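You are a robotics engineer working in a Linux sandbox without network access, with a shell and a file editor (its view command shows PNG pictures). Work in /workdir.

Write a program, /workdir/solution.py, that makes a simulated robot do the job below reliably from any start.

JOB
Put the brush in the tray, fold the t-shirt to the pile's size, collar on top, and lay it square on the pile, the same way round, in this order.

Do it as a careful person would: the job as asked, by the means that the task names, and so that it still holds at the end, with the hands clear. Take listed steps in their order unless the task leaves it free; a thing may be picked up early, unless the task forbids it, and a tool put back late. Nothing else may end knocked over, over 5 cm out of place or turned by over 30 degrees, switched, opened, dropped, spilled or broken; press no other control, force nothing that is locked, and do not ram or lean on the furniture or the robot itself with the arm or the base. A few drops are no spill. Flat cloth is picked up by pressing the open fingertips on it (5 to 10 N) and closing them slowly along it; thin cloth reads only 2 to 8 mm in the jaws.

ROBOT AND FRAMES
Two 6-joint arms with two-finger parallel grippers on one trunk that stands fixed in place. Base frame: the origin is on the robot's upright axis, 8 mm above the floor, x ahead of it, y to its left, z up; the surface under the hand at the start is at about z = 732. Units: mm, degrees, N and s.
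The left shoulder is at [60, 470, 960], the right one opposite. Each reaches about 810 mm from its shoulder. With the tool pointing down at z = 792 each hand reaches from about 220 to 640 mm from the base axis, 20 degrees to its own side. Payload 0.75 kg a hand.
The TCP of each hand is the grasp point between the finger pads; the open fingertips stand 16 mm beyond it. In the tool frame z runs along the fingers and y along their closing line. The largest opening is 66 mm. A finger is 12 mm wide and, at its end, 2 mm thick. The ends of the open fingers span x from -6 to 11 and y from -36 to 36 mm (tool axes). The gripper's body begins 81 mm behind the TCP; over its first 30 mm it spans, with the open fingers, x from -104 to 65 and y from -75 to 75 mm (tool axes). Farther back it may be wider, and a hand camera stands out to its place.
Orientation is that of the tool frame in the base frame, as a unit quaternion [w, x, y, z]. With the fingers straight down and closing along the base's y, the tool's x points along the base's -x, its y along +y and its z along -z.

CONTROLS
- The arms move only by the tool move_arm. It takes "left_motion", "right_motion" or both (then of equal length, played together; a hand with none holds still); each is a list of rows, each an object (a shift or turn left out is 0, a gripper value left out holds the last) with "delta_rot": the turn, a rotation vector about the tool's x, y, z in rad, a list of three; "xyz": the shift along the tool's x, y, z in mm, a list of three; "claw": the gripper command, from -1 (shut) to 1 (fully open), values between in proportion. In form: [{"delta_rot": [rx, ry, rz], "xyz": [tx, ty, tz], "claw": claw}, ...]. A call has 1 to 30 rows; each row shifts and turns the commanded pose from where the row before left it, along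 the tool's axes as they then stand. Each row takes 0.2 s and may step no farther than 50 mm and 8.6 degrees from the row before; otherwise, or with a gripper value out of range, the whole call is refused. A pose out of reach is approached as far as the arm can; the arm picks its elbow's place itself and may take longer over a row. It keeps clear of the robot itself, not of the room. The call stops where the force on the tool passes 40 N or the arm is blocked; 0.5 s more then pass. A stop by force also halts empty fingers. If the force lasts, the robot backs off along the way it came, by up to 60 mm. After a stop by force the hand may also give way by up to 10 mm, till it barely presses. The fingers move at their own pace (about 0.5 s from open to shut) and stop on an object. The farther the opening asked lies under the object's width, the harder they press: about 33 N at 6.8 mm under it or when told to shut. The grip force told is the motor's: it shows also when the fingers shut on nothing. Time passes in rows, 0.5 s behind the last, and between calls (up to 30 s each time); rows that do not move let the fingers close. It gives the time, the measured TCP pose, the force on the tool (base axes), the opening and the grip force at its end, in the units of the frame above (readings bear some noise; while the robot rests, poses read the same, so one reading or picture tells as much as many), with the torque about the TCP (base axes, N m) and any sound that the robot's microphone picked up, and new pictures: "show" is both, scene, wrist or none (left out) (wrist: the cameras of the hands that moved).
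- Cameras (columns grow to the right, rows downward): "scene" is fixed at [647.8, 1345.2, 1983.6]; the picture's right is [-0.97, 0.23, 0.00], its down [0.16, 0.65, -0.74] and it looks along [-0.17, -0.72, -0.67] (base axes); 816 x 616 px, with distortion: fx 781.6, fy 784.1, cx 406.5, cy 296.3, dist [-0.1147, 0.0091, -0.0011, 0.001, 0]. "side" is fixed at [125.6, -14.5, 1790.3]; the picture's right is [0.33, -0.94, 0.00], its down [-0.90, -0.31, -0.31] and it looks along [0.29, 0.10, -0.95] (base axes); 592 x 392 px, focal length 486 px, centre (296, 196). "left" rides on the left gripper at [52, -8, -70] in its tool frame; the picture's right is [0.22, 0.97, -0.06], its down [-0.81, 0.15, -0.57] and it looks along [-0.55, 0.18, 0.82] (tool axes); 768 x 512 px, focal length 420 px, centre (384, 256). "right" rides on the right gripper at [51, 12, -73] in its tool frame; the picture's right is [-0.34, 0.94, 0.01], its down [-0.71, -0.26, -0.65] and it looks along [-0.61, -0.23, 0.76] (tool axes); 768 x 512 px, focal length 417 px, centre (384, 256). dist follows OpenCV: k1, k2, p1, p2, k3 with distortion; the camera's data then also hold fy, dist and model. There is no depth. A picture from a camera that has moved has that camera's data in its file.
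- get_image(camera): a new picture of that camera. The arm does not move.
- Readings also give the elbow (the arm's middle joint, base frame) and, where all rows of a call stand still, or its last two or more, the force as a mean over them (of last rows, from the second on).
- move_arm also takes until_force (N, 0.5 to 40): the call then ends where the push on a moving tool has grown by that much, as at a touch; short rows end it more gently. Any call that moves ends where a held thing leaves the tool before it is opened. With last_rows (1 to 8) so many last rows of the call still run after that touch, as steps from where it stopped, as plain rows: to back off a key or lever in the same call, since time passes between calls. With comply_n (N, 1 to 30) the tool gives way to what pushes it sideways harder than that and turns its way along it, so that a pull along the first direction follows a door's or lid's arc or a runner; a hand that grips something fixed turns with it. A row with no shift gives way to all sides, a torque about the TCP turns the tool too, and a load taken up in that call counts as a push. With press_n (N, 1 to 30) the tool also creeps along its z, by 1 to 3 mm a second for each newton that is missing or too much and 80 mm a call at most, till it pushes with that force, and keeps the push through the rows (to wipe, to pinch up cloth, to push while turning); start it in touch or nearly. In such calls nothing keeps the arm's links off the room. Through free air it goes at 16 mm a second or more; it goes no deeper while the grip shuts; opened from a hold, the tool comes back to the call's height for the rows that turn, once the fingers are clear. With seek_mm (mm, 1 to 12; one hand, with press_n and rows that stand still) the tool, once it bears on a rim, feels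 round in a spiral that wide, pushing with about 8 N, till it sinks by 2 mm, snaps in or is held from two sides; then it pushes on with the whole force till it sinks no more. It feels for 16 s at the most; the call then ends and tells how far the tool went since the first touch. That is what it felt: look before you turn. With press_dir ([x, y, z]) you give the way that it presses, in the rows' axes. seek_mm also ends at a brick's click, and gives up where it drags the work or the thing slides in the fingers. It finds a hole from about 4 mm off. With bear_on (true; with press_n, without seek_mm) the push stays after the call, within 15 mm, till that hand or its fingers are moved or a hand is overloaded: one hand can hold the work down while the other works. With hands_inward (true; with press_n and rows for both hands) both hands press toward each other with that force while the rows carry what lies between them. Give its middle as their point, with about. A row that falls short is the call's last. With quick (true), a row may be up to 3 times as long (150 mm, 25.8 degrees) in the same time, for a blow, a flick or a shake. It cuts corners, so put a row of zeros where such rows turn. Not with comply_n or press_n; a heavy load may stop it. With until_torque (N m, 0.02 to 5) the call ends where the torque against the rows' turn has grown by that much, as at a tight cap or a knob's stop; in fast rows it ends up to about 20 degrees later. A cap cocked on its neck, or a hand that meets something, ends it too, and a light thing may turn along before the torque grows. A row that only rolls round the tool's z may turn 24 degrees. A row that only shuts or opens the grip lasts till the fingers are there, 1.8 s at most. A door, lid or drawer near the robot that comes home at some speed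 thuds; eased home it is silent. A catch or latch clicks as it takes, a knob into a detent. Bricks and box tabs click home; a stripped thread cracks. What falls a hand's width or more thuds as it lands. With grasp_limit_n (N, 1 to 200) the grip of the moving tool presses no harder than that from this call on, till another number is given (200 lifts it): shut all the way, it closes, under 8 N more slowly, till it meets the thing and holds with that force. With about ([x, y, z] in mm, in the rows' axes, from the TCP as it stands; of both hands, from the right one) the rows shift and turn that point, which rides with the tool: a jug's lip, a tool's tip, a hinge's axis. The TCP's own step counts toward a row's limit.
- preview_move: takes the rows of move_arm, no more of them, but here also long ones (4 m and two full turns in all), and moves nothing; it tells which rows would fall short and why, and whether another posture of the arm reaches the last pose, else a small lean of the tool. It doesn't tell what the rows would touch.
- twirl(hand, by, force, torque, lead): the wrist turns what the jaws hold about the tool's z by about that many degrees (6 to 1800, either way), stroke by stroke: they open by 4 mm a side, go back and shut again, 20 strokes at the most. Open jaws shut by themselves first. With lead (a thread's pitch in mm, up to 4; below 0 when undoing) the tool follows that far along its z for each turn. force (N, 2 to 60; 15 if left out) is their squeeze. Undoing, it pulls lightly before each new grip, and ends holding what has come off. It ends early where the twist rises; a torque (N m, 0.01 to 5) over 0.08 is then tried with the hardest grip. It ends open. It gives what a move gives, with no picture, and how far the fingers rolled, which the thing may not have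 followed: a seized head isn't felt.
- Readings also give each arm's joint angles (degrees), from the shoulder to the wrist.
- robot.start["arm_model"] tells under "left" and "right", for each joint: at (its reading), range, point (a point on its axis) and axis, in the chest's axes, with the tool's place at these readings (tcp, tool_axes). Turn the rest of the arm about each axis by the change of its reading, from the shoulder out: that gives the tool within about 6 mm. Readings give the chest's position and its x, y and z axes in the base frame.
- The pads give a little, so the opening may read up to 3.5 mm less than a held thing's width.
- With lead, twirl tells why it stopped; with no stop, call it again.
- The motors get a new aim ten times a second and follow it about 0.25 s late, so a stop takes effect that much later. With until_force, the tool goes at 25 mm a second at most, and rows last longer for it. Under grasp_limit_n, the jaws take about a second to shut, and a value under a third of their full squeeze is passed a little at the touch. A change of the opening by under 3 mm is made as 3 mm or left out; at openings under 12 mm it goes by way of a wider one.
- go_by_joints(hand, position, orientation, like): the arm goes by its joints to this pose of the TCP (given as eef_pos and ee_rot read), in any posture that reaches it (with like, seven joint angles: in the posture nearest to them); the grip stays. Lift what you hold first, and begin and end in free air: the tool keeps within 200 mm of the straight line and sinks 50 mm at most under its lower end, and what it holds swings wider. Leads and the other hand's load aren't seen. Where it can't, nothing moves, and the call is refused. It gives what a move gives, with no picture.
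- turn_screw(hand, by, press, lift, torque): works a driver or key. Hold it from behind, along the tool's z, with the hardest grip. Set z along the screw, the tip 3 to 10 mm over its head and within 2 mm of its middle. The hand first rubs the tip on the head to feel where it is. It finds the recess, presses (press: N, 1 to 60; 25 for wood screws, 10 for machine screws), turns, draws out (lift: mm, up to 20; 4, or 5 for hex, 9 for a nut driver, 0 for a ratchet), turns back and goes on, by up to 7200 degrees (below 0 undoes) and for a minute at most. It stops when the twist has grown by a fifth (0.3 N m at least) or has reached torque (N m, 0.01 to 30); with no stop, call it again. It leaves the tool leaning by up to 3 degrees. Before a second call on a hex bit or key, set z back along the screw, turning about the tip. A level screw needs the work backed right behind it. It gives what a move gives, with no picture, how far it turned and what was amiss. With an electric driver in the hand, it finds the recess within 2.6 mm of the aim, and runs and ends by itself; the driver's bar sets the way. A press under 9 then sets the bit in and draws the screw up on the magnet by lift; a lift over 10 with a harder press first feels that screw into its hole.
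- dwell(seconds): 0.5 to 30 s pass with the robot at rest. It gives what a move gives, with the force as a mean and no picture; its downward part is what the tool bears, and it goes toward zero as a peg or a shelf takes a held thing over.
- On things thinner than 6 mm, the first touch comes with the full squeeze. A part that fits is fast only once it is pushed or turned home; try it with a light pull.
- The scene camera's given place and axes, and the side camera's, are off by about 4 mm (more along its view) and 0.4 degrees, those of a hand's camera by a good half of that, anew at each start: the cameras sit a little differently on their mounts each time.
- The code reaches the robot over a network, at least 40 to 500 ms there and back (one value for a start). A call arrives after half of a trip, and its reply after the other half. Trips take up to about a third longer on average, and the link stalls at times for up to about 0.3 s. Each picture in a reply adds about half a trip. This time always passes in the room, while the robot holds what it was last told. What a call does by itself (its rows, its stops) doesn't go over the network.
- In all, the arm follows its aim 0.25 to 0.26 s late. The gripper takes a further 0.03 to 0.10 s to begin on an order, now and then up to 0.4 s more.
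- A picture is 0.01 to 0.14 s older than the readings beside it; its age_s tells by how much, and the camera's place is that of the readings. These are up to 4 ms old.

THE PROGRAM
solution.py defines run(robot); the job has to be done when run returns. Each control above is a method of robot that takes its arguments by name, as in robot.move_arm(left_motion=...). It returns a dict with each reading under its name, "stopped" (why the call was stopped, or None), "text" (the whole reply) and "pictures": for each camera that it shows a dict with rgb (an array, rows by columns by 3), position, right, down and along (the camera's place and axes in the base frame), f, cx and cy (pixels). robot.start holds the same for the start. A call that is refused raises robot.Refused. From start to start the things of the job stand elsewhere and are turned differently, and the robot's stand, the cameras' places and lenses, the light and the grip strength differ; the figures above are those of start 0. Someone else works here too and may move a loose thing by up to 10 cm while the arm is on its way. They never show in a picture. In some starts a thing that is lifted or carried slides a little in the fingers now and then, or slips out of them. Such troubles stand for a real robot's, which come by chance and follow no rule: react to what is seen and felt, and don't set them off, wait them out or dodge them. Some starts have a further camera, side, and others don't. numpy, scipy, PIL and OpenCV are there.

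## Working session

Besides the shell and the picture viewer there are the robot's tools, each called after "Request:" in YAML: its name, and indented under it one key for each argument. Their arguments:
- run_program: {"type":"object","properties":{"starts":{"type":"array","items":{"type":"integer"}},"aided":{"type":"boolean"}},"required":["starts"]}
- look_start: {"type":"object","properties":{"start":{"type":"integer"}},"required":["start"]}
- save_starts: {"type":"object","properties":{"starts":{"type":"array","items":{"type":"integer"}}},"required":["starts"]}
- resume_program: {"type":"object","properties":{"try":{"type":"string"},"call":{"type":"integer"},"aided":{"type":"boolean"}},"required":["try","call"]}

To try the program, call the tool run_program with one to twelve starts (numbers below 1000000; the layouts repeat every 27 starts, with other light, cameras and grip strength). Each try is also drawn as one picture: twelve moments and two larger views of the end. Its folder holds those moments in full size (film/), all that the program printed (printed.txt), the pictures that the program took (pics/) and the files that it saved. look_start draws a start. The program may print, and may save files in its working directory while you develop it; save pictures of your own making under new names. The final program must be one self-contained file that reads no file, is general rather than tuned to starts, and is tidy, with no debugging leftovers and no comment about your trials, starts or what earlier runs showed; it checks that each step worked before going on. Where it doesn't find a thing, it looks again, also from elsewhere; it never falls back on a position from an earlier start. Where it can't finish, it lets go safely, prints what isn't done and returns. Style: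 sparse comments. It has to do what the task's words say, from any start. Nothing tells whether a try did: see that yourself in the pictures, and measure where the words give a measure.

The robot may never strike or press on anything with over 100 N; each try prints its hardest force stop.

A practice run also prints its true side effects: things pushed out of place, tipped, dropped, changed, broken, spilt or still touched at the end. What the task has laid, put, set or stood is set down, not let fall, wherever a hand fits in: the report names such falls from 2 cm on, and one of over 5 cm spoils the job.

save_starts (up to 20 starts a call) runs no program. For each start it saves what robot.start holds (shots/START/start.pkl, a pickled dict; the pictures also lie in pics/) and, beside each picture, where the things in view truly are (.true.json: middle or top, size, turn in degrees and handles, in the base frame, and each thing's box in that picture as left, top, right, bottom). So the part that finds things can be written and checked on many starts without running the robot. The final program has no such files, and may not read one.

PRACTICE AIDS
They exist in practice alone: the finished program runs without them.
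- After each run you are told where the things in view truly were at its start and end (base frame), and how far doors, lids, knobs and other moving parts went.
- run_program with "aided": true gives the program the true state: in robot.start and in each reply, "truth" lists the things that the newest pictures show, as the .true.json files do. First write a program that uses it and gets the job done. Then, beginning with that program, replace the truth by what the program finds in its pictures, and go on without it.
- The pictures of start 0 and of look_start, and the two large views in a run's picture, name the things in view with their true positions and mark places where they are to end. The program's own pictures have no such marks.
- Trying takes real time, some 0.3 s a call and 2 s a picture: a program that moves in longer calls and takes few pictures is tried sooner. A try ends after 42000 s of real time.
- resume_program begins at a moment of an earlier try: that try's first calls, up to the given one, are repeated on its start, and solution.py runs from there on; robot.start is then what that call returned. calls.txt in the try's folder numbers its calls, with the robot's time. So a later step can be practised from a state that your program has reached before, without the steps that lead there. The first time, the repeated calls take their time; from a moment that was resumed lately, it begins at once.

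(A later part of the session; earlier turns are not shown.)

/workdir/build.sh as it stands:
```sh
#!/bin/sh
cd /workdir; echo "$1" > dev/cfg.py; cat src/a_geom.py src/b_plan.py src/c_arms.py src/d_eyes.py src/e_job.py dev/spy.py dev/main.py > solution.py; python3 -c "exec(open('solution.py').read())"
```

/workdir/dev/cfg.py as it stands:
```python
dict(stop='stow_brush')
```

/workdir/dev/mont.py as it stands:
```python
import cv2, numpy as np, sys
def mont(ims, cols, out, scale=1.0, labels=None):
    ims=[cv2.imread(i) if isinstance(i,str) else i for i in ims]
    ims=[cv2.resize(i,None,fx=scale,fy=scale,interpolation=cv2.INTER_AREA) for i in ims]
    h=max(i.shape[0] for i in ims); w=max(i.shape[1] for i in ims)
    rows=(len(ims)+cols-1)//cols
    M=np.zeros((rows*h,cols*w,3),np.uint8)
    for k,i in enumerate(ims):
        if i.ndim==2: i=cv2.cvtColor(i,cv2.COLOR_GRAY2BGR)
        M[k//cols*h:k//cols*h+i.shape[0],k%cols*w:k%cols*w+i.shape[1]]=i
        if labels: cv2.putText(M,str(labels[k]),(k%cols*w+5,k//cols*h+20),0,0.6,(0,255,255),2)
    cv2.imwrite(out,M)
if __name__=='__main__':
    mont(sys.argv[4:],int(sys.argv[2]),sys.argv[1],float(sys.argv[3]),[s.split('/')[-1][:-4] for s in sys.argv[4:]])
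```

```bash
cd /workdir && cat src/e_job.py; cat dev/spy.py dev/main.py dev/tools.py
```

```text
# ---------------------------------------------------------------- the job

FIXED = ("scene", "side")
VIEWING = np.array([down(*angles) for angles in itertools.product(range(0, 360, 15), range(-30, 31, 10), range(-30, 31, 15))])
GRASPING = np.array(list(itertools.product((0, 180), range(-30, 46, 5), range(-35, 36, 5))))


class Job:
    def __init__(self, robot):
        self.robot, self.scene = robot, Scene()
        self.arms = Arms(robot, self.scene.belief)
        self.lenses, self.obstacles = {}, {}
        self.right_limit = -600.0
        self.clear = self.home = self.spot = self.dock = self.collar_side = None

    # ---- looking and getting about

    def view(self, name, picture):
        on_hand = (self.arms.reading(name), self.arms.width(name)) if name in HANDS else ()
        view = View(self.scene.belief, name, picture, *on_hand)
        if name in self.scene.palettes:
            view.classify(*self.scene.palettes[name])
        if on_hand:
            tip, axes = on_hand[0]
            self.lenses[name] = (view.position - tip) @ axes, view.axes @ (0, -0.2, 0.98) @ axes
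        return view

    def look(self, *cameras):
        cameras = [c for c in cameras if c != "side" or c in self.robot.start["pictures"]]
        return [self.view(c, self.robot.get_image(camera=c)["pictures"][c]) for c in cameras]

    def hazards(self):
        """The table, the unknown room beyond its right end, and the things found on it."""
        table, limit = self.scene.table, self.right_limit
        return [lambda points: np.minimum(points[..., 2] - table, points[..., 1] - limit),
                *(box(*o) for o in self.obstacles.values())]

    def fly(self, goals, height=130, width=None):
        if not self.arms.fly(goals, self.scene.table + height, self.hazards(), width):
            raise Trouble("an arm is held up on its way")

    def vantage(self, hand, target, distance):
        """A pose from which the hand's camera looks down on target."""
        lens, sight = self.lenses[hand]
        tips = point(target, self.scene.table) - VIEWING @ (lens + distance * sight)
        slant = np.degrees(np.arccos(np.clip(-(VIEWING @ sight)[:, 2], -1, 1)))
        change = np.degrees(Rotation.from_matrix(self.arms.aim(hand).axes.T @ VIEWING).magnitude())
        costs = strain(hand, tips, VIEWING, self.hazards()) + (slant / 18) ** 2 + (change / 90) ** 2
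        if costs.min() > UNFIT:
            easy = SHOULDER[hand][:2] + (380, -100 * SIDE[hand])
            return self.vantage(hand, easy + 0.8 * (target[:2] - easy), 0.95 * distance + 15)
        return Pose(tips[costs.argmin()], VIEWING[costs.argmin()])

    def look_down(self, targets, distance, *cameras):
        self.fly({h: self.vantage(h, target, distance) for h, target in targets.items()}, width=OPEN)
        return self.look(*targets, *cameras)

    def parked(self, hand):
        return Pose(np.array([370, 400 * SIDE[hand], self.scene.table + 300]), down(-65 * SIDE[hand]))

    def easiest(self, hand, tips, axes, extra=0):
        costs = strain(hand, np.broadcast_to(tips, axes.shape[:-1]), axes, self.hazards()) + extra
        return costs.min(), costs.argmin()

    def approach(self, goals):
        """Brings both hands to neighbouring poses, each from its own side."""
        self.fly({h: Pose(goal.tip + (0, 130 * SIDE[h], 70), goal.axes) for h, goal in goals.items()}, width=OPEN)
        if not self.arms.follow({h: [raised(goal, 40), goal] for h, goal in goals.items()}):
            self.arms.move(goals, step=20)

    def hunt(self, shape, views, hand, targets, **how):
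        """Finds a shape in the views, adding views of the targets for as long as it does not show."""
        for target in targets:
            if self.scene.find(shape, views, **how):
                return
            views += self.look_down({hand: target}, 400, *FIXED)
        if not self.scene.find(shape, views, **how):
            raise Trouble(f"the {shape.name} is not to be seen")

    @staticmethod
    def sweep(hand):
        return [SHOULDER[hand][:2] + r * heading(-SIDE[hand] * a) for r, a in ((330, 30), (400, -5), (580, 10), (600, 35))]

    def survey(self):
        scene = self.scene
        views = [self.view(*item) for item in self.robot.start["pictures"].items()]
        self.fly({h: self.parked(h) for h in HANDS}, width=OPEN)
        views += self.look(*HANDS, *FIXED)
        scene.learn_colours(views)
        wide = (50, 35, 25, 16, 10, 6, 4, 4)
        score, shirt = scene.search(SHIRT, views, angles=range(0, 360, 10))
        if score < 0.4:
            shirt = np.array([420, 0, 180])
        views += self.look_down({h: shirt[:2] + (0, 240 * SIDE[h]) for h in HANDS}, 400, *FIXED)
        self.fly({h: Pose(point(shirt[:2] + (-70, 230 * SIDE[h]), scene.table + 170), turn("y", -35) @ down(-90 * SIDE[h], -5))
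                  for h in HANDS})
        views += self.look(*HANDS)
        scene.learn_colours(views)
        self.hunt(SHIRT, views, "right", self.sweep("right"), gates=wide, angles=range(0, 360, 6))
        self.hunt(PILE, views, "right", self.sweep("right"), besides=[SHIRT], turns=(0, 180))
        self.hunt(TRAY, views, "left", self.sweep("left"), near=SHOULDER["left"], within=560)
        self.right_limit = scene.outline(PILE)[:, 1].min() - 75
        views += self.look_down({"left": scene.place(TRAY), "right": scene.place(PILE)}, 380, *FIXED)
        self.hunt(PILE, views, "right", [], besides=[SHIRT], turns=(0, 180))
        scene.refine(TRAY, views[-4:])
        self.hunt(BRUSH, views, "right", self.sweep("right")[::-1])
        self.clear = scene.seen_clear(views) | grown(covered(scene.outline(BRUSH)), 9) | covered(scene.outline(TRAY))

    # ---- the brush

    def brush_grasp(self, hand, floor):
        place = self.scene.place(BRUSH)
        axes = np.array([down(place[2] + yaw, pitch, roll) for yaw, pitch, roll in GRASPING])
        tips = point(place, floor + 26) + 8 * axes[..., 2]
        cost, i = self.easiest(hand, tips, axes, (GRASPING[:, 1] / 22) ** 2 + (GRASPING[:, 2] / 12) ** 2)
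        return cost, Pose(tips[i], axes[i]), GRASPING[i, 1]

    def holds_brush(self, hand):
        return 25 < self.arms.width(hand) < 56

    def floor_under(self, place):
        return self.scene.table + 7 * (nearest_on(self.scene.outline(SHIRT), place[None, :2])[0][0] > 0)

    def seek_brush(self, hand):
        views = self.look_down({hand: self.scene.place(BRUSH)}, 300, *FIXED)
        self.hunt(BRUSH, views, hand, self.sweep(hand))
        return views

    def pick_brush(self, hand):
        """Gives the pitch at which the hand holds the brush, or None if it was not where it was expected."""
        arms, scene = self.arms, self.scene
        place = scene.place(BRUSH)
        cost, grasp, pitch = self.brush_grasp(hand, self.floor_under(place))
        self.fly({hand: withdrawn(grasp, 75)}, 100, OPEN)
        for distance in (75, 35):
            arms.settle({hand: withdrawn(grasp, distance)})
            if not scene.find(BRUSH, self.look(hand), near=place):
                return None
            now = scene.place(BRUSH)
            swing = wrap(now[2] - place[2], 180)
            if norm(now[:2] - place[:2]) > 20 or abs(swing) > 12:
                return None
            grasp, place = Pose(grasp.tip + point(now - place, 0), turn("z", swing) @ grasp.axes), now
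            if not arms.move({hand: withdrawn(grasp, max(0, distance - 40))}, step=14):
                return None
        arms.grip(hand, 0)
        if self.holds_brush(hand):
            arms.move({hand: raised(grasp, 40)}, step=20)
        return pitch if self.holds_brush(hand) else None

    def tray_pose(self, hand, pitch):
        place = self.scene.place(TRAY)
        axes = np.array([down(place[2] + yaw, pitch) for yaw in (0, 180)])
        tips = point(place, self.scene.table + 30) + 8 * axes[..., 2]
        cost, i = self.easiest(hand, tips, axes)
        return Pose(tips[i], axes[i])

    def relay_pose(self, hand, other, pitch):
        """Where to set the brush down for the other hand to take it upright."""
        options = []
        for x, y, yaw in itertools.product(range(340, 481, 20), range(-40, 121, 20), range(0, 91, 15)):
            spot, yaw = np.array([x, -SIDE[hand] * y]), -SIDE[hand] * yaw
            axes = down(yaw, pitch)
            tip = point(spot, self.floor_under(spot) + 26) + 8 * axes[:, 2]
            cost = strain(hand, tip, axes, self.hazards()) + self.easiest(other, tip, np.array([down(yaw), down(yaw + 180)]))[0]
            cost += (norm(spot - self.scene.place(SHIRT)[:2]) / 150) ** 2 + (max(0, self.scene.place(SHIRT)[0] - 70 - x) / 25) ** 2
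            options.append((cost + abs(abs(yaw) - 70) / 100, Pose(tip, axes)))
        return min(options, key=lambda o: o[0])[1]

    def carry_brush(self, hand, goal, height):
        self.arms.fly({hand: raised(goal, height)}, goal.tip[2] + height, self.hazards())
        return self.holds_brush(hand)

    def set_brush_down(self, hand, goal):
        arms = self.arms
        arms.move({hand: raised(goal, 12)}, step=14)
        arms.touch_down({hand: goal}, 6, most=16)
        arms.grip(hand, arms.width(hand) + 14)
        arms.move({hand: withdrawn(goal, 70)}, step=25)

    def brush_in_tray(self):
        scene = self.scene
        return nearest_on(scene.outline(TRAY), scene.outline(BRUSH))[0].min() > 0

    def stow_brush(self):
        scene = self.scene
        for _ in range(9):
            costs = {h: self.brush_grasp(h, scene.table)[0] for h in HANDS}
            hand, other = HANDS if costs["left"] < max(4, costs["right"]) else HANDS[::-1]
            if costs[hand] > UNFIT + 15:
                raise Trouble("the brush is out of reach")
            if SIDE[other] * self.arms.pose(other).tip[1] < 330:
                self.fly({other: self.parked(other)})
            pitch = self.pick_brush(hand)
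            if pitch is not None and hand == "left":
                goal = self.tray_pose(hand, pitch)
                for _ in range(3):
                    if not self.carry_brush(hand, goal, 42):
                        break
                    self.arms.settle({hand: raised(goal, 42)})
                    before = scene.place(TRAY)
                    views = self.look(*FIXED, hand)
                    score, now = scene.search(TRAY, views, near=before)
                    if score < 0.7 or norm(now[:2] - before[:2]) < 18 or scene.search(TRAY, views, near=before, within=8)[0] > score - 0.15:
                        self.set_brush_down(hand, goal)
                        break
                    scene.find(TRAY, views, near=before)
                    goal = self.tray_pose(hand, pitch)
            elif pitch is not None:
                goal = self.relay_pose(hand, other, pitch)
                if self.carry_brush(hand, goal, 45):
                    self.set_brush_down(hand, goal)
            views = self.seek_brush(hand)
            if hand == "left":
                scene.refine(TRAY, views)
                if self.brush_in_tray():
                    self.obstacles["tray"] = scene.place(TRAY), scene.size(TRAY) / 2, scene.table + 45
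                    return
        raise Trouble("the brush does not end up in the tray")

    # ---- the t-shirt

    def room(self, *outlines):
        blocked = opened(~self.clear, 3)
        for outline in (self.scene.outline(TRAY), *outlines):
            blocked |= covered(outline)
        return blocked

    def fold_line(self):
        return shifted(shifted(self.scene.place(SHIRT), 0, 0, -90 * self.collar_side), -HALF_WIDTH) * (1, 1, 0) + (
            0, 0, wrap(self.scene.place(SHIRT)[2] - 90 * self.collar_side))

    def choose_pinch(self):
        options = []
        for side, at_collar, at_bottom in itertools.product((1, -1), (112, 95), (112, 95, 80, 62)):
            self.collar_side = side
            grips = dict(zip(HANDS[::side], (side * at_collar, -side * at_bottom)))
            stations = first_fold(self.fold_line(), np.zeros(3), self.scene.table)[:3]
            cost = route(stations, grips, self.hazards())[0] + ((112 - at_collar) ** 2 + (112 - at_bottom) ** 2) / 25 ** 2
            options.append((cost, side, grips))
        cost, self.collar_side, grips = min(options, key=lambda o: o[0])
        return grips

    def choose_places(self, grips):
        """Where to fold the shirt, and where to bring the pile, so that both hands reach both."""
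        z, room, hazards = self.scene.table, room_map(self.room()), self.hazards()
        footprint, even = rectangle(2 * HALF_WIDTH + 10, 310, 20), {h: 110 * SIDE[h] for h in HANDS}
        rim = np.linspace(footprint, np.roll(footprint, 1, 0), 6).reshape(-1, 2)

        def rated(xs, ys, angles, height, rows, gap):
            places = [np.array(p, float) for p in itertools.product(xs, ys, angles)]
            return [(route(stations_over(p, height, rows), even, hazards)[0] + (30 / room(to_world(p, rim)).min()) ** 2, p)
                    for p in places if room(to_world(p, rim)).min() > gap]

        docks = rated(range(430, 551, 30), range(-240, -139, 25), (-12, 0, 12), self.scene.top(PILE), LAY[1::2], 10)
        spots = rated(range(450, 601, 30), range(70, 211, 28), range(-30, 31, 15), z, TAKE[1:] + LAY[3:4], 30)
        pairs = {}
        for (spot_cost, spot), (dock_cost, dock) in itertools.product(spots, docks):
            if gap_between(to_world(spot, footprint), to_world(dock, footprint)) > 35:
                cost = spot_cost + 2 * dock_cost + self.collar_side * dock[2] / 15
                pairs.setdefault(tuple(spot), []).append((cost, spot, dock))
        best = sorted((min(p, key=lambda o: o[0]) for p in pairs.values()), key=lambda o: o[0])[:30]
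        if not best:
            raise Trouble("there is no room to fold the t-shirt")
        cost, self.spot, self.dock = min(((cost + route(first_fold(self.fold_line(), spot, z), grips, hazards)[0], spot, dock)
                                          for cost, spot, dock in best), key=lambda o: o[0])
        return cost

    def holds_cloth(self):
        return all(2 < self.arms.width(h) < 25 for h in HANDS)

    def learn_height(self, thickness):
        """Both hands bear on the table through this much cloth."""
        def resting(hand):
            pose = self.arms.reading(hand)
            corners = pose.tip + np.array([[x, y * self.arms.width(hand) / 2, 0] for x in (-6, 11) for y in (-1, 1)]) @ pose.axes.T

            def misfit(errors, table):
                swing, shift = misread(linkage(hand, *pose), errors)
                return ((corners @ swing[2]).min() + shift[2] - table - thickness) / 1.5
            return (hand + " arm", "table"), misfit
        self.scene.belief.learn([[resting(h) for h in HANDS if self.arms.push(h) > 7]])

    def lay(self, poses):
        """Carries the shirt through the rest of a route and lets go of it at the end."""
        arms, top = self.arms, -len(LAY)
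        for part, step in ((slice(None, top + 1), 35), (slice(top + 1, top + 4), 35), (slice(top + 4, None), 30)):
< truncated lines 290-297 >
...in goals.items()}, [22, 34])
        back = (poses["left"][-1].tip - poses["left"][-3].tip) * (1, 1, 0)
        back /= norm(back)
        arms.follow({h: [Pose(gaping(goal, 34).tip + out * back + up * UP, goal.axes) for out, up in ((20, 10), (40, 35), (45, 90))]
                     for h, goal in goals.items()}, 25)

    def fold_shirt(self):
        arms, scene = self.arms, self.scene
        self.fly({h: self.parked(h) for h in HANDS}, width=OPEN)
        self.hunt(SHIRT, self.look(*HANDS, *FIXED), "right", [scene.place(SHIRT)], near=scene.place(SHIRT),
                  angles=scene.place(SHIRT)[2] + np.arange(-24, 25, 6))
        grips = self.choose_pinch()
        cost = self.choose_places(grips)
        NOTE(self, "plan", None, (), self.collar_side, grips, self.spot, self.dock, round(cost, 1))
        if cost > UNFIT:
            raise Trouble("the t-shirt is out of reach")
        poses = route(first_fold(self.fold_line(), self.spot, scene.table), grips, self.hazards())[1]
        self.approach({h: p[0] for h, p in poses.items()})
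        scene.refine(SHIRT, self.look(*HANDS))
        poses = route(first_fold(self.fold_line(), self.spot, scene.table), grips, self.hazards())[1]
        on_cloth = {h: raised(p[1], 12) for h, p in poses.items()}
        for force in (12, 16, 20):
            above = {h: raised(p, 22) for h, p in on_cloth.items()}
            arms.move(above, width=OPEN)
            arms.settle(above)
            NOTE(self, "above", above)
            sunk = arms.touch_down(on_cloth, force)
            NOTE(self, "press", on_cloth, (), sunk)
            widths = [54, 42, 30, 18, 6, 0, 0]
            pressed = {h: [raised(arms.command[h], 0.7 * (-1) ** k) for k in range(len(widths))] for h in HANDS}
            self.learn_height(1)
            arms.play(pressed, widths)
            NOTE(self, "pinch", on_cloth, HANDS)
            if self.holds_cloth():
                break
        else:
            raise Trouble("the fingers get no hold of the t-shirt")
        poses = route(first_fold(self.fold_line(), self.spot, scene.table), grips, self.hazards())[1]
        self.lay({h: p[2:] for h, p in poses.items()})

    def measure_folded(self):
        scene = self.scene
        views = self.look_down({"left": self.spot, "right": scene.place(PILE)}, 400, *FIXED)
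        self.hunt(FOLDED, views, "left", [self.spot + (0, 150, 0)], near=self.spot, within=120, besides=[PILE],
                  angles=self.spot[2] + 90 * self.collar_side + np.arange(-24, 25, 6), gates=(25, 16, 10, 7, 6))
        self.track_pile(scene.place(PILE), views)
        self.home = scene.place(PILE)
        NOTE(self, "folded")

    # ---- the pile

    def track_pile(self, expected, views=None, besides=(FOLDED,)):
        views = views or self.look_down({"right": expected}, 400, *FIXED)
        self.hunt(PILE, views, "right", self.sweep("right")[:2], near=expected, within=200, besides=besides,
                  angles=expected[2] + np.arange(-56, 57, 7))

    def draw_pile(self, goal, top, besides):
        """One stroke with the open fingertips pressed on the pile."""
        arms, scene, hand = self.arms, self.scene, "right"
        blocked = self.room(*(scene.outline(shape) for shape in besides))
        blocked &= (FLOOR_PLAN[..., 0] > self.home[0] - 40) | (FLOOR_PLAN[..., 1] > self.dock[1] + 120)
        rim = np.linspace(PILE.outline, np.roll(PILE.outline, 1, 0), 4).reshape(-1, 2)
        reach = lambda path: (np.maximum(norm(path - SHOULDER[hand][:2]) - 560, 0).max() / 20) ** 2
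        spot, places = best_stroke(scene.place(PILE), goal, rim, room_map(blocked), reach)
        tips = np.array([point(to_world(p, spot), top) for p in places])
        options = []
        for yaw, lean in itertools.product(range(0, 360, 30), (0, 15)):
            axes = turn("y", -lean) @ turn("z", (places[:, 2:] - places[15, 2] + yaw)) @ down()
            options.append((strain(hand, tips, axes, self.hazards()).max() + (wrap(yaw - 80) / 60) ** 2 + lean / 10, axes))
        path = [Pose(*p) for p in zip(tips, min(options, key=lambda o: o[0])[1])]
        self.fly({hand: raised(path[0], 22)}, top - scene.table + 60, OPEN)
        arms.settle({hand: raised(path[0], 22)}, 5)
        sunk = arms.touch_down({hand: path[0]}, 9, most=25)[hand]
        NOTE(self, "onpile", {hand: path[0]}, (), sunk, "spot", spot, "from", places[0], "to", places[-1], "goal", goal)
        arms.follow({hand: [raised(p, -sunk) for p in path[1:]]}, 16)
        NOTE(self, "drawn", {hand: path[-1]}, ("side",))
        arms.move({hand: raised(arms.pose(hand), 50)}, step=25)
        return places[-1]

    def move_pile(self, goal, top, within, angle, besides=()):
        for _ in range(4):
            off = self.scene.place(PILE) - goal
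            if norm(off[:2]) < within and abs(wrap(off[2])) < angle:
                return True
            self.track_pile(self.draw_pile(goal, top, besides), besides=besides)
            NOTE(self, "tracked")
        return False

    def lay_by(self):
        """A place beside the pile's own where it has room to turn."""
        way = self.scene.place(SHIRT)[:2] - self.home[:2]
        return self.home + point(110 * way / norm(way), 0)

    def fetch_pile(self):
        top = self.scene.top(PILE)
        self.fly({"left": self.parked("left")})
        self.move_pile(self.lay_by(), top, 60, 40, [FOLDED])
        self.move_pile(self.dock + (0, 0, 90 * self.collar_side), top, 18, 9, [FOLDED])

    def second_route(self):
        scene = self.scene
        spot, goal = (shifted(place, 0, 0, -90 * self.collar_side) for place in (scene.place(FOLDED), shifted(scene.place(PILE), -4)))
        spot = shifted(spot, HALF_WIDTH - scene.size(FOLDED)[1] / 2)
        spot[2], goal[2] = wrap(spot[2]), wrap(goal[2])
        self.obstacles["pile"] = scene.place(PILE), scene.size(PILE) / 2, scene.top(PILE)
        return route(second_fold(spot, goal, scene.table, scene.top(PILE)), {h: 110 * SIDE[h] for h in HANDS}, self.hazards())

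    def stack_shirt(self):
        arms, scene = self.arms, self.scene
        cost, poses = self.second_route()
        NOTE(self, "plan2", None, (), round(cost, 1))
        if cost > UNFIT:
            raise Trouble("the pile is out of the left hand's reach")
        self.approach({h: p[0] for h, p in poses.items()})
        views = self.look(*HANDS)
        scene.refine(FOLDED, views, (10, 6))
        cost, poses = self.second_route()
        inside = {h: gaping(p[2], 56) for h, p in poses.items()}
        back = (poses["left"][1].tip - poses["left"][2].tip) * (1, 1, 0)
        outside = {h: Pose(p.tip + 42 * back / norm(back), p.axes) for h, p in inside.items()}
        above = {h: raised(p, 16) for h, p in outside.items()}
        arms.move(above, step=25, width=56)
        arms.settle(above)
        NOTE(self, "above2", above)
        sunk = arms.touch_down(outside, 7, most=16)
        NOTE(self, "touch2", outside, (), sunk)
        arms.move({h: raised(p, -sunk[h]) for h, p in inside.items()}, step=11)
        NOTE(self, "in2", inside, HANDS)
        widths = [44, 32, 20, 8, 0]
        arms.play({h: [arms.as_read(h, raised(gaping(p[2], w), -sunk[h] + 1.5 * (w == 0))) for w in widths] for h, p in poses.items()}, widths)
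        NOTE(self, "shut2", {h: p[2] for h, p in poses.items()}, HANDS)
        if not self.holds_cloth():
            raise Trouble("the fingers get no hold of the folded t-shirt")
        self.lay({h: p[3:] for h, p in poses.items()})
        del self.obstacles["pile"]
        self.fly({"left": self.parked("left"), "right": self.parked("right")}, width=OPEN)
        NOTE(self, "stacked", None, FIXED)

    def return_pile(self):
        top = self.scene.top(PILE) + 10
        self.track_pile(self.scene.place(PILE), besides=())
        NOTE(self, "tracked")
        self.move_pile(self.lay_by(), top, 40, 14)
        self.move_pile(self.home + 0.08 * (self.lay_by() - self.home), top, 20, 10)


STEPS = ["survey", "stow_brush", "fold_shirt", "measure_folded", "fetch_pile", "stack_shirt", "return_pile"]


# ---------------------------------------------------------------- development only
import os, pickle, time
np.set_printoptions(linewidth=200, suppress=True, precision=1)


class Spy:
    """Wraps the robot: logs stops, keeps the truth, stores pictures."""
    def __init__(s, robot):
        s.r = robot; s.start = robot.start; s.Refused = robot.Refused; s.T = {}; s.t0 = time.time(); s.n = 0; s.calls = 0
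        s.last = robot.start; s.tag = 'start'; s.note(robot.start); globals()['SPY'] = s

    def note(s, r):
        for t in r.get('truth', []):
            n = t['name']
            if n == 'tray' and 'top' in t: continue
            if n == 'blue work t-shirt': n = 'shirt'
            if n.startswith('folded'): continue
            s.T[n] = t
        zt = s.T.get('tray', {}).get('foot_top_z', [738])[0]
        for t in r.get('truth', []):
            if t['name'].startswith('folded'): s.T['pile' if t['centre'][2] > zt + 21 else 'pile0'] = t
        for c, p in (r.get('pictures') or {}).items():
            q = dict(p); q['jpg'] = cv2.imencode('.png', q.pop('rgb'), [cv2.IMWRITE_PNG_COMPRESSION, 1])[1]
            pickle.dump((q, dict(s.T), {k: v for k, v in s.last.items() if k not in ('pictures', 'truth', 'arm_model')}), open('snap_%03d_%s_%s.pkl' % (s.n, s.tag, c), 'wb')); s.n += 1

    def __getattr__(s, name):
        def call(**kw):
            r = getattr(s.r, name)(**kw); s.calls += 1
            if 'left_eef_pos' in r:
                s.last = r
                odd = [l[:170] for l in r['text'].split('\n') if not l.startswith(('left_', 'right_', 't:', 'chest', 'stops so far')) and 'allow a turn' not in l and 'pics/' not in l and 'truth' not in l]
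                if odd: print('   !', s.calls, s.tag, odd)
                pickle.dump((name, kw, {k: v for k, v in r.items() if k != 'pictures'}), open('log.pkl', 'ab'))
            s.note(r)
            return r
        return call

    def log(s, tag, hs=HANDS, aim=None):
        r = s.last; s.tag = tag; o = []
        for h in hs:
            ax = Rotation.from_quat(np.roll(r[h + '_ee_rot'], -1)).as_matrix(); tip = r[h + '_eef_pos'] + 16 * ax[:, 2]
            o.append('%s %s%s F%s w%.1f g%.0f' % (h[0], tip.round().astype(int), ' e%s' % (tip - aim[h].tip).round().astype(int) if aim else '', np.round(r[h + '_ft_force']).astype(int), r[h + '_width'], r[h + '_finger_force']))
        print('%-7s #%d t=%.0f/%d' % (tag, s.calls, r['t'], time.time() - s.t0), *o, flush=True)

    def place(s, n):
        t = s.T[n]
        if n != 'shirt': return np.array([*t['centre'][:2], wrap(t['yaw'] + 90)])
        c = np.array(t['corners'])[:, :2]; m = c.mean(0)
        es = [c[i] - c[i - 1] + c[i - 3] - c[i - 2] for i in range(4)]
        return np.array([*m, bearing(max(es, key=lambda e: e @ (t['neck'][:2] - m) / norm(e)))])


def errs(job):
    W = job.scene; T = SPY.T; o = []
    if 'tray' in T: o.append('zt%+.0f' % (W.table - T['tray']['foot_top_z'][0]))
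    for sh, n in ((FOLDED if FOLDED.name in W.belief.slots else SHIRT, 'shirt'), (PILE, 'pile'), (BRUSH, 'brush'), (TRAY, 'tray')):
        if n in T and sh.name in W.belief.slots and (n in ('shirt', 'pile') or job.spot is None):
            e = W.place(sh) - SPY.place(n) - [0, 0, 90 * (n == 'tray')]; e[2] = wrap(e[2], 180 if n in ('brush', 'tray') else 360)
            o.append('%s%s%s' % (n[0], e.round().astype(int), W.size(sh).round().astype(int) if n in ('shirt', 'pile') else ''))
    return ' '.join(o)


def stackinfo():
    T = SPY.T; p = SPY.place('pile'); o = 'pile %s' % p.round()
    if 'pile0' in T: q = SPY.place('pile0'); o += ' low %s %d' % (to_local(p, q[:2]).round(), wrap(q[2] - p[2]))
    s = T['shirt']; f = p if norm(p[:2] - s['centre'][:2]) < 100 else SPY.place('shirt')
    return o + ' | shirt %s corners %s neck %s top %d' % (SPY.place('shirt').round(), to_local(f, np.array(s['corners'])[:, :2]).round().astype(int).tolist(), to_local(f, s['neck'][:2]).round(), s['top_z'] - T['tray']['foot_top_z'][0])


def NOTE(job, tag, goals=None, cams=(), *more):
    SPY.tag = tag
    for c in cams: SPY.get_image(camera=c)
    A = job.arms; o = ['%s e%s F%s w%.1f g%.0f' % (h[0], (A.pose(h).tip - g.tip).round().astype(int), np.round(A.state[h + '_ft_force']).astype(int), A.width(h), A.state[h + '_finger_force']) for h, g in (goals or {}).items()]
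    if tag in ('folded', 'tracked', 'stacked') and 'pile' in SPY.T: o += [errs(job), stackinfo()]
    print('%-7s #%d t=%.0f/%d' % (tag, SPY.calls, A.state['t'], time.time() - SPY.t0), *o, *more, flush=True)


def run(robot):
    S = Spy(robot); job = Job(S); steps = STEPS
    cfg = eval(open('/workdir/dev/cfg.py').read())
    if robot.start['t'] > 1:
        st = pickle.load(open('/workdir/runs/%s/ck_%s.pkl' % cfg['resume'], 'rb')); steps = STEPS[STEPS.index(cfg['resume'][1]) + 1:]
        vars(job.scene.belief).update(st['belief']); job.scene.palettes = st['pal']; job.arms.command = {h: Pose(*p) for h, p in st['cmd'].items()}
        vars(job).update(st['job']); S.calls = st['calls']; S.T = st['T']; S.start = dict(robot.start, pictures={'side': 0})
    if cfg.get('noside'): S.start = dict(S.start, pictures={k: v for k, v in S.start['pictures'].items() if k != 'side'})
    for step in steps:
        if step in cfg.get('skip', ()): continue
        S.tag = step
        try: getattr(job, step)()
        except Trouble as e:
            print('TROUBLE', step, e); return
        job.arms.state = S.dwell(seconds=.5)
        pickle.dump(dict(belief=vars(job.scene.belief), pal=job.scene.palettes, cmd={h: tuple(p) for h, p in job.arms.command.items()}, calls=S.calls, T=S.T,
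                         job={k: v for k, v in vars(job).items() if k not in ('robot', 'scene', 'arms')}), open('ck_%s.pkl' % step, 'wb'))
        print('== %s #%d t=%.0f/%d' % (step, S.calls, job.arms.state['t'], time.time() - S.t0), errs(job) if step in STEPS[:2] else '', flush=True)
        if step == cfg.get('stop'): return
import sys,glob,pickle,cv2,numpy as np
sys.path.insert(0,'/workdir/dev')
from mont import mont
np.set_printoptions(linewidth=200,suppress=True,precision=1)
def load(f):
    c,T,r=pickle.load(open(f,'rb')); c['rgb']=cv2.imdecode(c.pop('jpg'),1); c['name']=f.split('_')[-1][:-4]; return c,T,r
def files(*gs): return [f for g in gs for f in sorted(glob.glob('/workdir/runs/'+g))]
def log(run):
    f=open(files(run+'/log.pkl')[0],'rb'); o=[]
    while True:
        try: o.append(pickle.load(f))
        except EOFError: return o
def label(f): return f.split('/')[-2].split('start')[-1]+' '+f.split('snap_')[-1][:-4]
def bright(i): return np.clip(i*(215/np.percentile(i,98)),0,255).astype(np.uint8)
if __name__=='__main__':
    cols,S=map(int,sys.argv[1:3]); fs=files(*sys.argv[3:])
    mont([bright(cv2.resize(load(f)[0]['rgb'][:,:,::-1],(S,S*2//3),interpolation=cv2.INTER_AREA)) for f in fs],cols,'/tmp/a.png',1.0,[label(f) for f in fs])
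```

```bash
cd /workdir && sed -n 284,304p src/e_job.py; ./build.sh "dict(resume=('016_start0','stow_brush'))"
```

```text
        self.scene.belief.learn([[resting(h) for h in HANDS if self.arms.push(h) > 7]])

    def lay(self, poses):
        """Carries the shirt through the rest of a route and lets go of it at the end."""
        arms, top = self.arms, -len(LAY)
        for part, step in ((slice(None, top + 1), 35), (slice(top + 1, top + 4), 35), (slice(top + 4, None), 30)):
            goals = {h: p[part][-1] for h, p in poses.items()}
            if not arms.follow({h: p[part] for h, p in poses.items()}, step):
                arms.move(goals, step=step)
            NOTE(self, "lay", goals, FIXED)
            if not self.holds_cloth():
                raise Trouble("the t-shirt slipped from the fingers")
        arms.settle(goals, 4)
        arms.play({h: [arms.as_read(h, gaping(goal, w)) for w in (20, 32)] for h, goal in goals.items()}, [22, 34])
        back = (poses["left"][-1].tip - poses["left"][-3].tip) * (1, 1, 0)
        back /= norm(back)
        arms.follow({h: [Pose(gaping(goal, 34).tip + out * back + up * UP, goal.axes) for out, up in ((20, 10), (40, 35), (45, 90))]
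                     for h, goal in goals.items()}, 25)

    def fold_shirt(self):
        arms, scene = self.arms, self.scene
```

Request:
resume_program:
  try: "016_start0"
  call: 103
  aided: true

```text
start 0: the program ran to its end; ended at 284 s after 121 calls; force stops 1, the hardest at 43 N; side effects: tee pile was pushed out of place; picture: runs/017_start0/film.png
truly, at the start (base frame, mm): brush middle [715.0, -241.0, 752.0], turned -118.0 degrees; tray top [277.0, 380.0, 736.0], turned -86.0 degrees; blue work t-shirt middle [431.0, 59.0, 737.0], its own corners (two of the hem, then the upper outer ends) [[301.0, -164.0, 734.0], [274.0, 263.0, 735.0], [377.0, 375.0, 735.0], [417.0, -262.0, 735.0]], the middle of its top edge [283.0, 49.0, 741.0], 59% lying open; tray middle [277.0, 380.0, 743.0], turned -86.0 degrees; folded blue work t-shirt middle [423.0, -415.0, 764.0], turned -88.0 degrees; folded blue work t-shirt middle [435.0, -427.0, 743.0], turned -91.0 degrees
truly, at the end (base frame, mm): brush middle [279.0, 378.0, 756.0], turned -176.0 degrees; tray top [277.0, 380.0, 736.0], turned -86.0 degrees; blue work t-shirt middle [431.0, -243.0, 786.0], its own corners (two of the hem, then the upper outer ends) [[411.0, -100.0, 774.0], [482.0, -114.0, 776.0], [393.0, -200.0, 776.0], [506.0, -218.0, 789.0]], the middle of its top edge [435.0, -99.0, 781.0], 27% lying open; tray middle [277.0, 380.0, 743.0], turned -86.0 degrees; folded blue work t-shirt middle [431.0, -244.0, 764.0], turned -8.0 degrees; glasses case middle [687.0, -477.0, 751.0], turned -80.0 degrees; folded blue work t-shirt middle [443.0, -233.0, 743.0], turned -10.0 degrees; glasses case middle [772.0, -491.0, 751.0], turned -84.0 degrees
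1  0  8] w65.9 g0 8.5 spot [ 90. -60.] from [ 421.2 -315.3    0.8] to [ 403.9 -215.5   71. ] goal [ 430. -240.   90.]
drawn   #157 t=207/363 r e[ 14 -14  -5] F[12  2  7] w65.9 g0
tracked #162 t=210/381 zt+2 s[ 0 -5 -1][287 213] p[-3 -2  1][291 223] pile [ 402. -192.   39.] low [ 10. -11.] -3 | shirt [455. 131. 109.] corners [[129, -109], [132, 109], [-139, 89], [-123, -89]] neck [136.  -5.] top 55
onpile  #165 t=217/387 r e[ 0  2 -4] F[0 1 8] w65.9 g0 4.5 spot [-90.  60.] from [ 399.4 -194.3   40.3] to [ 437.6 -245.5   85. ] goal [ 430. -240.   90.]
drawn   #167 t=220/403 r e[-8  4 -4] F[-10   1  12] w65.5 g0
tracked #172 t=224/409 zt+2 s[ 0 -4 -1][287 213] p[-2 -2  1][291 223] pile [ 439. -244.   80.] low [12. -8.] -3 | shirt [454. 131. 109.] corners [[129, -109], [132, 109], [-139, 89], [-122, -89]] neck [136.  -4.] top 54
onpile  #175 t=230/413 r e[ 2 -3 -5] F[-4 -4  8] w65.9 g0 8.5 spot [ 90. -60.] from [ 436.9 -246.1   80.7] to [ 427.4 -238.2   88.3] goal [ 430. -240.   90.]
drawn   #177 t=231/416 r e[ 17 -15  -5] F[13  4  8] w65.5 g0
tracked #182 t=235/422 zt+2 s[ 0 -4 -1][287 213] p[-2 -1  1][291 223] pile [ 431. -244.   82.] low [ 13. -10.] -2 | shirt [454. 131. 109.] corners [[129, -109], [132, 109], [-139, 89], [-122, -89]] neck [136.  -4.] top 54
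== fetch_pile #183 t=238/422 
plan2   #183 t=238/422 15.5
above2  #189 t=245/428 l e[-2  0  0] F[-3  4  4] w56.2 g0 r e[-1 -3 -4] F[-4 -6  4] w56.2 g0
touch2  #190 t=246/432 l e[ 0 -1  1] F[-10   9  21] w55.4 g0 r e[ 1 -1 -2] F[ -6 -10  11] w55.8 g0 {'left': 3.5, 'right': 3.5}
   ! 191 touch2 ['stopped in row 4 (left hand): the force on the tool passed its limit at 43 N (the readings are from after the stop); the commanded pose is now the measured one']
in2     #193 t=248/446 l e[-33 -18   1] F[ 0  0 -1] w55.4 g0 r e[-22   1  -1] F[ 6 10 -2] w55.4 g0
shut2   #196 t=251/492 l e[8 2 4] F[2 4 6] w7.9 g26 r e[0 1 6] F[1 1 4] w7.6 g13
lay     #199 t=257/595 l e[-4 -1 -9] F[-1  6 -4] w7.6 g25 r e[-5  2  2] F[2 5 5] w7.2 g12
lay     #202 t=260/651 l e[ -6  -1 -12] F[-8 12  3] w7.2 g24 r e[-9  3  1] F[-2  0  1] w7.2 g12
lay     #205 t=264/699 l e[ 2  0 -1] F[ 2 -2  3] w7.2 g24 r e[-3  4  6] F[2 1 3] w7.2 g11
stacked #211 t=273/758 zt+2 s[ 24 371  27][286 213] p[-2 -2  1][291 223] pile [ 431. -244.   82.] low [ 13. -10.] -2 | shirt [ 431. -244.   82.] corners [[133, 119], [-141, 100], [-129, -100], [138, -118]] neck [144.  16.] top 83
== stack_shirt #212 t=275/759 
TROUBLE return_pile the pile is not to be seen
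```

View /workdir/runs/017_start0/film.png

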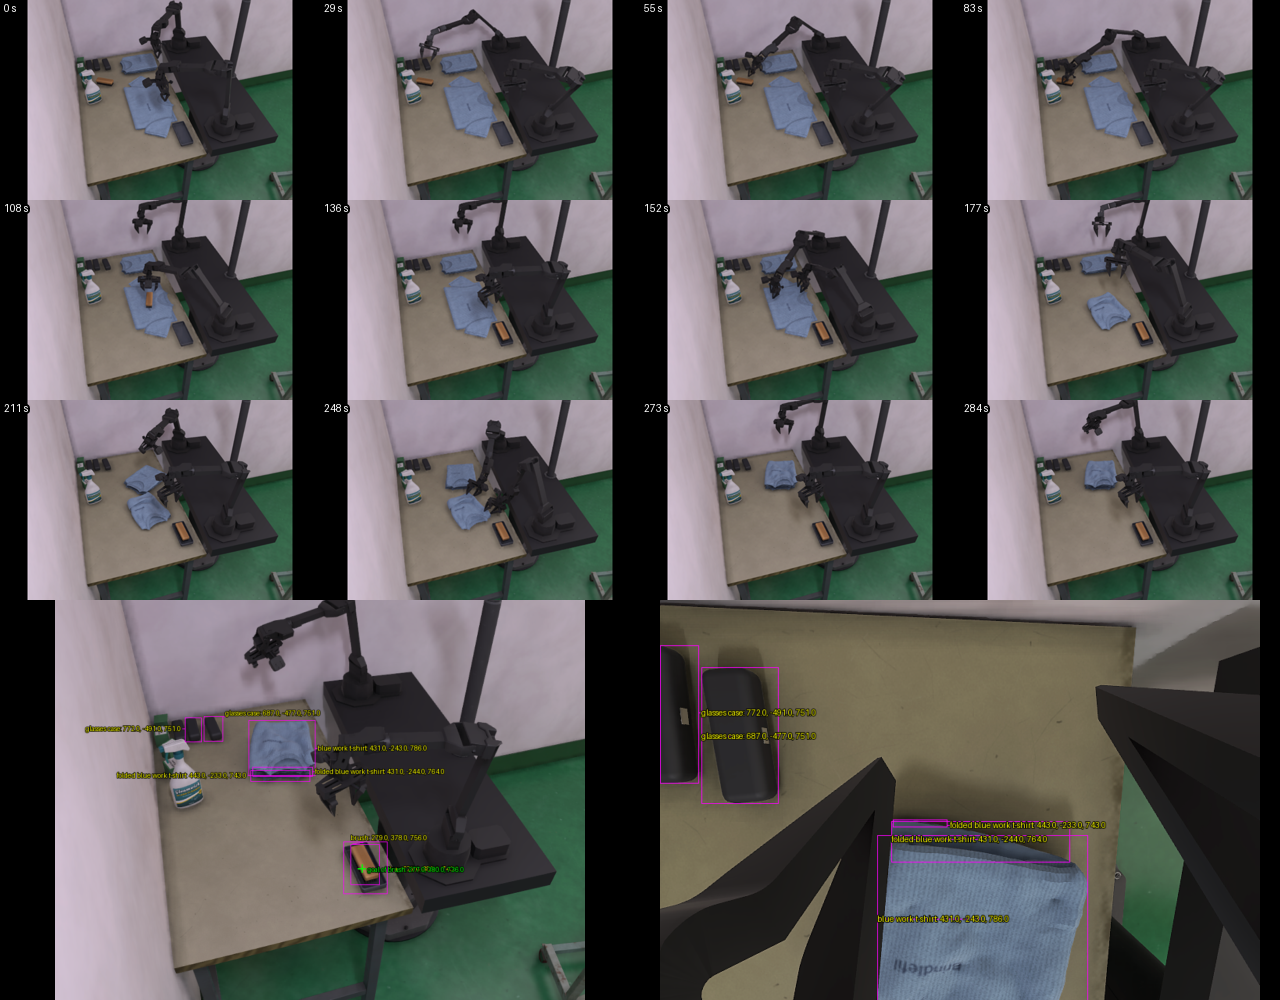

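```bash
cd /workdir && head -22 runs/017_start0/printed.txt; ls runs/017_start0 | tr '\n' ' '; ls runs/017_start0/film
```

```text
plan    #108 t=136/8 1 {'left': 112, 'right': -95} [450. 126.  15.] [ 430. -240.    0.] 23.5
above   #114 t=149/15 l e[ 3  3 -1] F[-3 10  3] w65.5 g0 r e[ 4 -2 -3] F[0 0 0] w65.9 g0
press   #117 t=152/47 l e[ 6 -2 -4] F[-5 14 11] w65.9 g1 r e[ 7  1 -3] F[-8 -8 10] w65.9 g0 {'left': np.float64(14.2), 'right': np.float64(14.69)}
pinch   #120 t=155/96 l e[ 8 -5 -2] F[-2  8  9] w8.3 g8 r e[ 7  3 -3] F[-10 -11   7] w6.8 g15
lay     #123 t=160/165 l e[ -6   2 -10] F[-1 -1 -4] w7.6 g6 r e[-8 -1 -5] F[ -4 -12  -7] w6.5 g15
lay     #126 t=163/211 l e[-2 -1  3] F[ 0 -2  1] w7.6 g6 r e[-5  0 -4] F[ -9 -12   1] w6.5 g14
   ! 127 lay ['right hand out of reach, approached as far as the arm can: row 10 (row 10: joint 6 at its end (1 is at the shoulder); short by 28.0 mm and 8.0 degrees)']
   ! 128 lay ['right hand out of reach, approached as far as the arm can: row 1 (row 1: joint 6 at its end (1 is at the shoulder); short by 29.0 mm and 7.0 degrees)']
lay     #130 t=168/270 l e[ 1 -2  0] F[2 0 2] w7.6 g5 r e[18  5 23] F[ 3  5 -1] w6.5 g14
   ! 131 lay ['right hand out of reach, approached as far as the arm can: row 1 (row 1: joint 6 at its end (1 is at the shoulder); short by 20.0 mm and 5.0 degrees)']
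   ! 132 lay ['right hand out of reach, approached as far as the arm can: row 1 (row 1: joint 6 at its end (1 is at the shoulder); short by 25.0 mm and 7.0 degrees)']
   ! 133 lay ['right hand out of reach, approached as far as the arm can: row 1 (row 1: joint 6 at its end (1 is at the shoulder); short by 24.0 mm and 6.0 degrees)']
== fold_shirt #134 t=172/314 
folded  #139 t=176/332 zt+2 s[ 0 -5 -1][287 213] p[-3 -1  0][291 223] pile [ 423. -415.    2.] low [ 12. -12.] -3 | shirt [455. 131. 109.] corners [[129, -109], [132, 109], [-139, 89], [-123, -89]] neck [136.  -5.] top 55
== measure_folded #140 t=179/333 
onpile  #144 t=189/339 r e[-1  3 -4] F[ 1 -1 10] w65.9 g0 8.559999999999999 spot [0. 0.] from [ 419.9 -416.4    2.3] to [ 421.4 -306.4    2.3] goal [ 421.4 -306.4    2.3]
drawn   #146 t=191/343 r e[-1 -7 -4] F[-6 -7 11] w65.9 g0
tracked #151 t=195/349 zt+2 s[ 0 -5 -1][287 213] p[-3  0  1][291 223] pile [ 424. -315.    0.] low [ 13. -14.] -3 | shirt [455. 131. 109.] corners [[129, -109], [132, 109], [-139, 89], [-123, -89]] neck [136.  -5.] top 55
onpile  #155 t=203/354 r e[ 0  3 -4] F[-1  0  8] w65.9 g0 8.5 spot [ 90. -60.] from [ 421.2 -315.3    0.8] to [ 403.9 -215.5   71. ] goal [ 430. -240.   90.]
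drawn   #157 t=207/363 r e[ 14 -14  -5] F[12  2  7] w65.9 g0
tracked #162 t=210/381 zt+2 s[ 0 -5 -1][287 213] p[-3 -2  1][291 223] pile [ 402. -192.   39.] low [ 10. -11.] -3 | shirt [455. 131. 109.] corners [[129, -109], [132, 109], [-139, 89], [-123, -89]] neck [136.  -5.] top 55
onpile  #165 t=217/387 r e[ 0  2 -4] F[0 1 8] w65.9 g0 4.5 spot [-90.  60.] from [ 399.4 -194.3   40.3] to [ 437.6 -245.5   85. ] goal [ 430. -240.   90.]
calls.txt ck_fetch_pile.pkl ck_fold_shirt.pkl ck_measure_folded.pkl ck_stack_shirt.pkl film film.png log.pkl pics printed.txt snap_000_fold_shirt_left.pkl snap_001_fold_shirt_right.pkl snap_002_fold_shirt_scene.pkl snap_003_fold_shirt_side.pkl snap_004_plan_left.pkl snap_005_plan_right.pkl snap_006_pinch_left.pkl snap_007_pinch_right.pkl snap_008_lay_scene.pkl snap_009_lay_side.pkl snap_010_lay_scene.pkl snap_011_lay_side.pkl snap_012_lay_scene.pkl snap_013_lay_side.pkl snap_014_measure_folded_left.pkl snap_015_measure_folded_right.pkl snap_016_measure_folded_scene.pkl snap_017_measure_folded_side.pkl snap_018_drawn_side.pkl snap_019_drawn_right.pkl snap_020_drawn_scene.pkl snap_021_drawn_side.pkl snap_022_drawn_side.pkl snap_023_drawn_right.pkl snap_024_drawn_scene.pkl snap_025_drawn_side.pkl snap_026_drawn_side.pkl snap_027_drawn_right.pkl snap_028_drawn_scene.pkl snap_029_drawn_side.pkl snap_030_drawn_side.pkl snap_031_drawn_right.pkl snap_032_drawn_scene.pkl snap_033_drawn_side.pkl snap_034_plan2_left.pkl snap_035_plan2_right.pkl snap_036_in2_left.pkl snap_037_in2_right.pkl snap_038_shut2_left.pkl snap_039_shut2_right.pkl snap_040_lay_scene.pkl snap_041_lay_side.pkl snap_042_lay_scene.pkl snap_043_lay_side.pkl snap_044_lay_scene.pkl snap_045_lay_side.pkl snap_046_stacked_scene.pkl snap_047_stacked_side.pkl snap_048_return_pile_right.pkl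 snap_049_return_pile_scene.pkl snap_050_return_pile_side.pkl snap_051_return_pile_right.pkl snap_052_return_pile_scene.pkl snap_053_return_pile_side.pkl snap_054_return_pile_right.pkl snap_055_return_pile_scene.pkl snap_056_return_pile_side.pkl solution.py 00_0s.png
01_29s.png
02_55s.png
03_83s.png
04_108s.png
05_136s.png
06_152s.png
07_177s.png
08_211s.png
09_248s.png
10_273s.png
11_284s.png
```

```bash
cd /workdir && python3 dev/tools.py 3 600 '017*/snap_013*' '017*/snap_014*' '017*/snap_017*' '017*/snap_036*' '017*/snap_037*' '017*/snap_042*' '017*/snap_045*' '017*/snap_047*' '017*/snap_048*'
```

```text
(no output)
```

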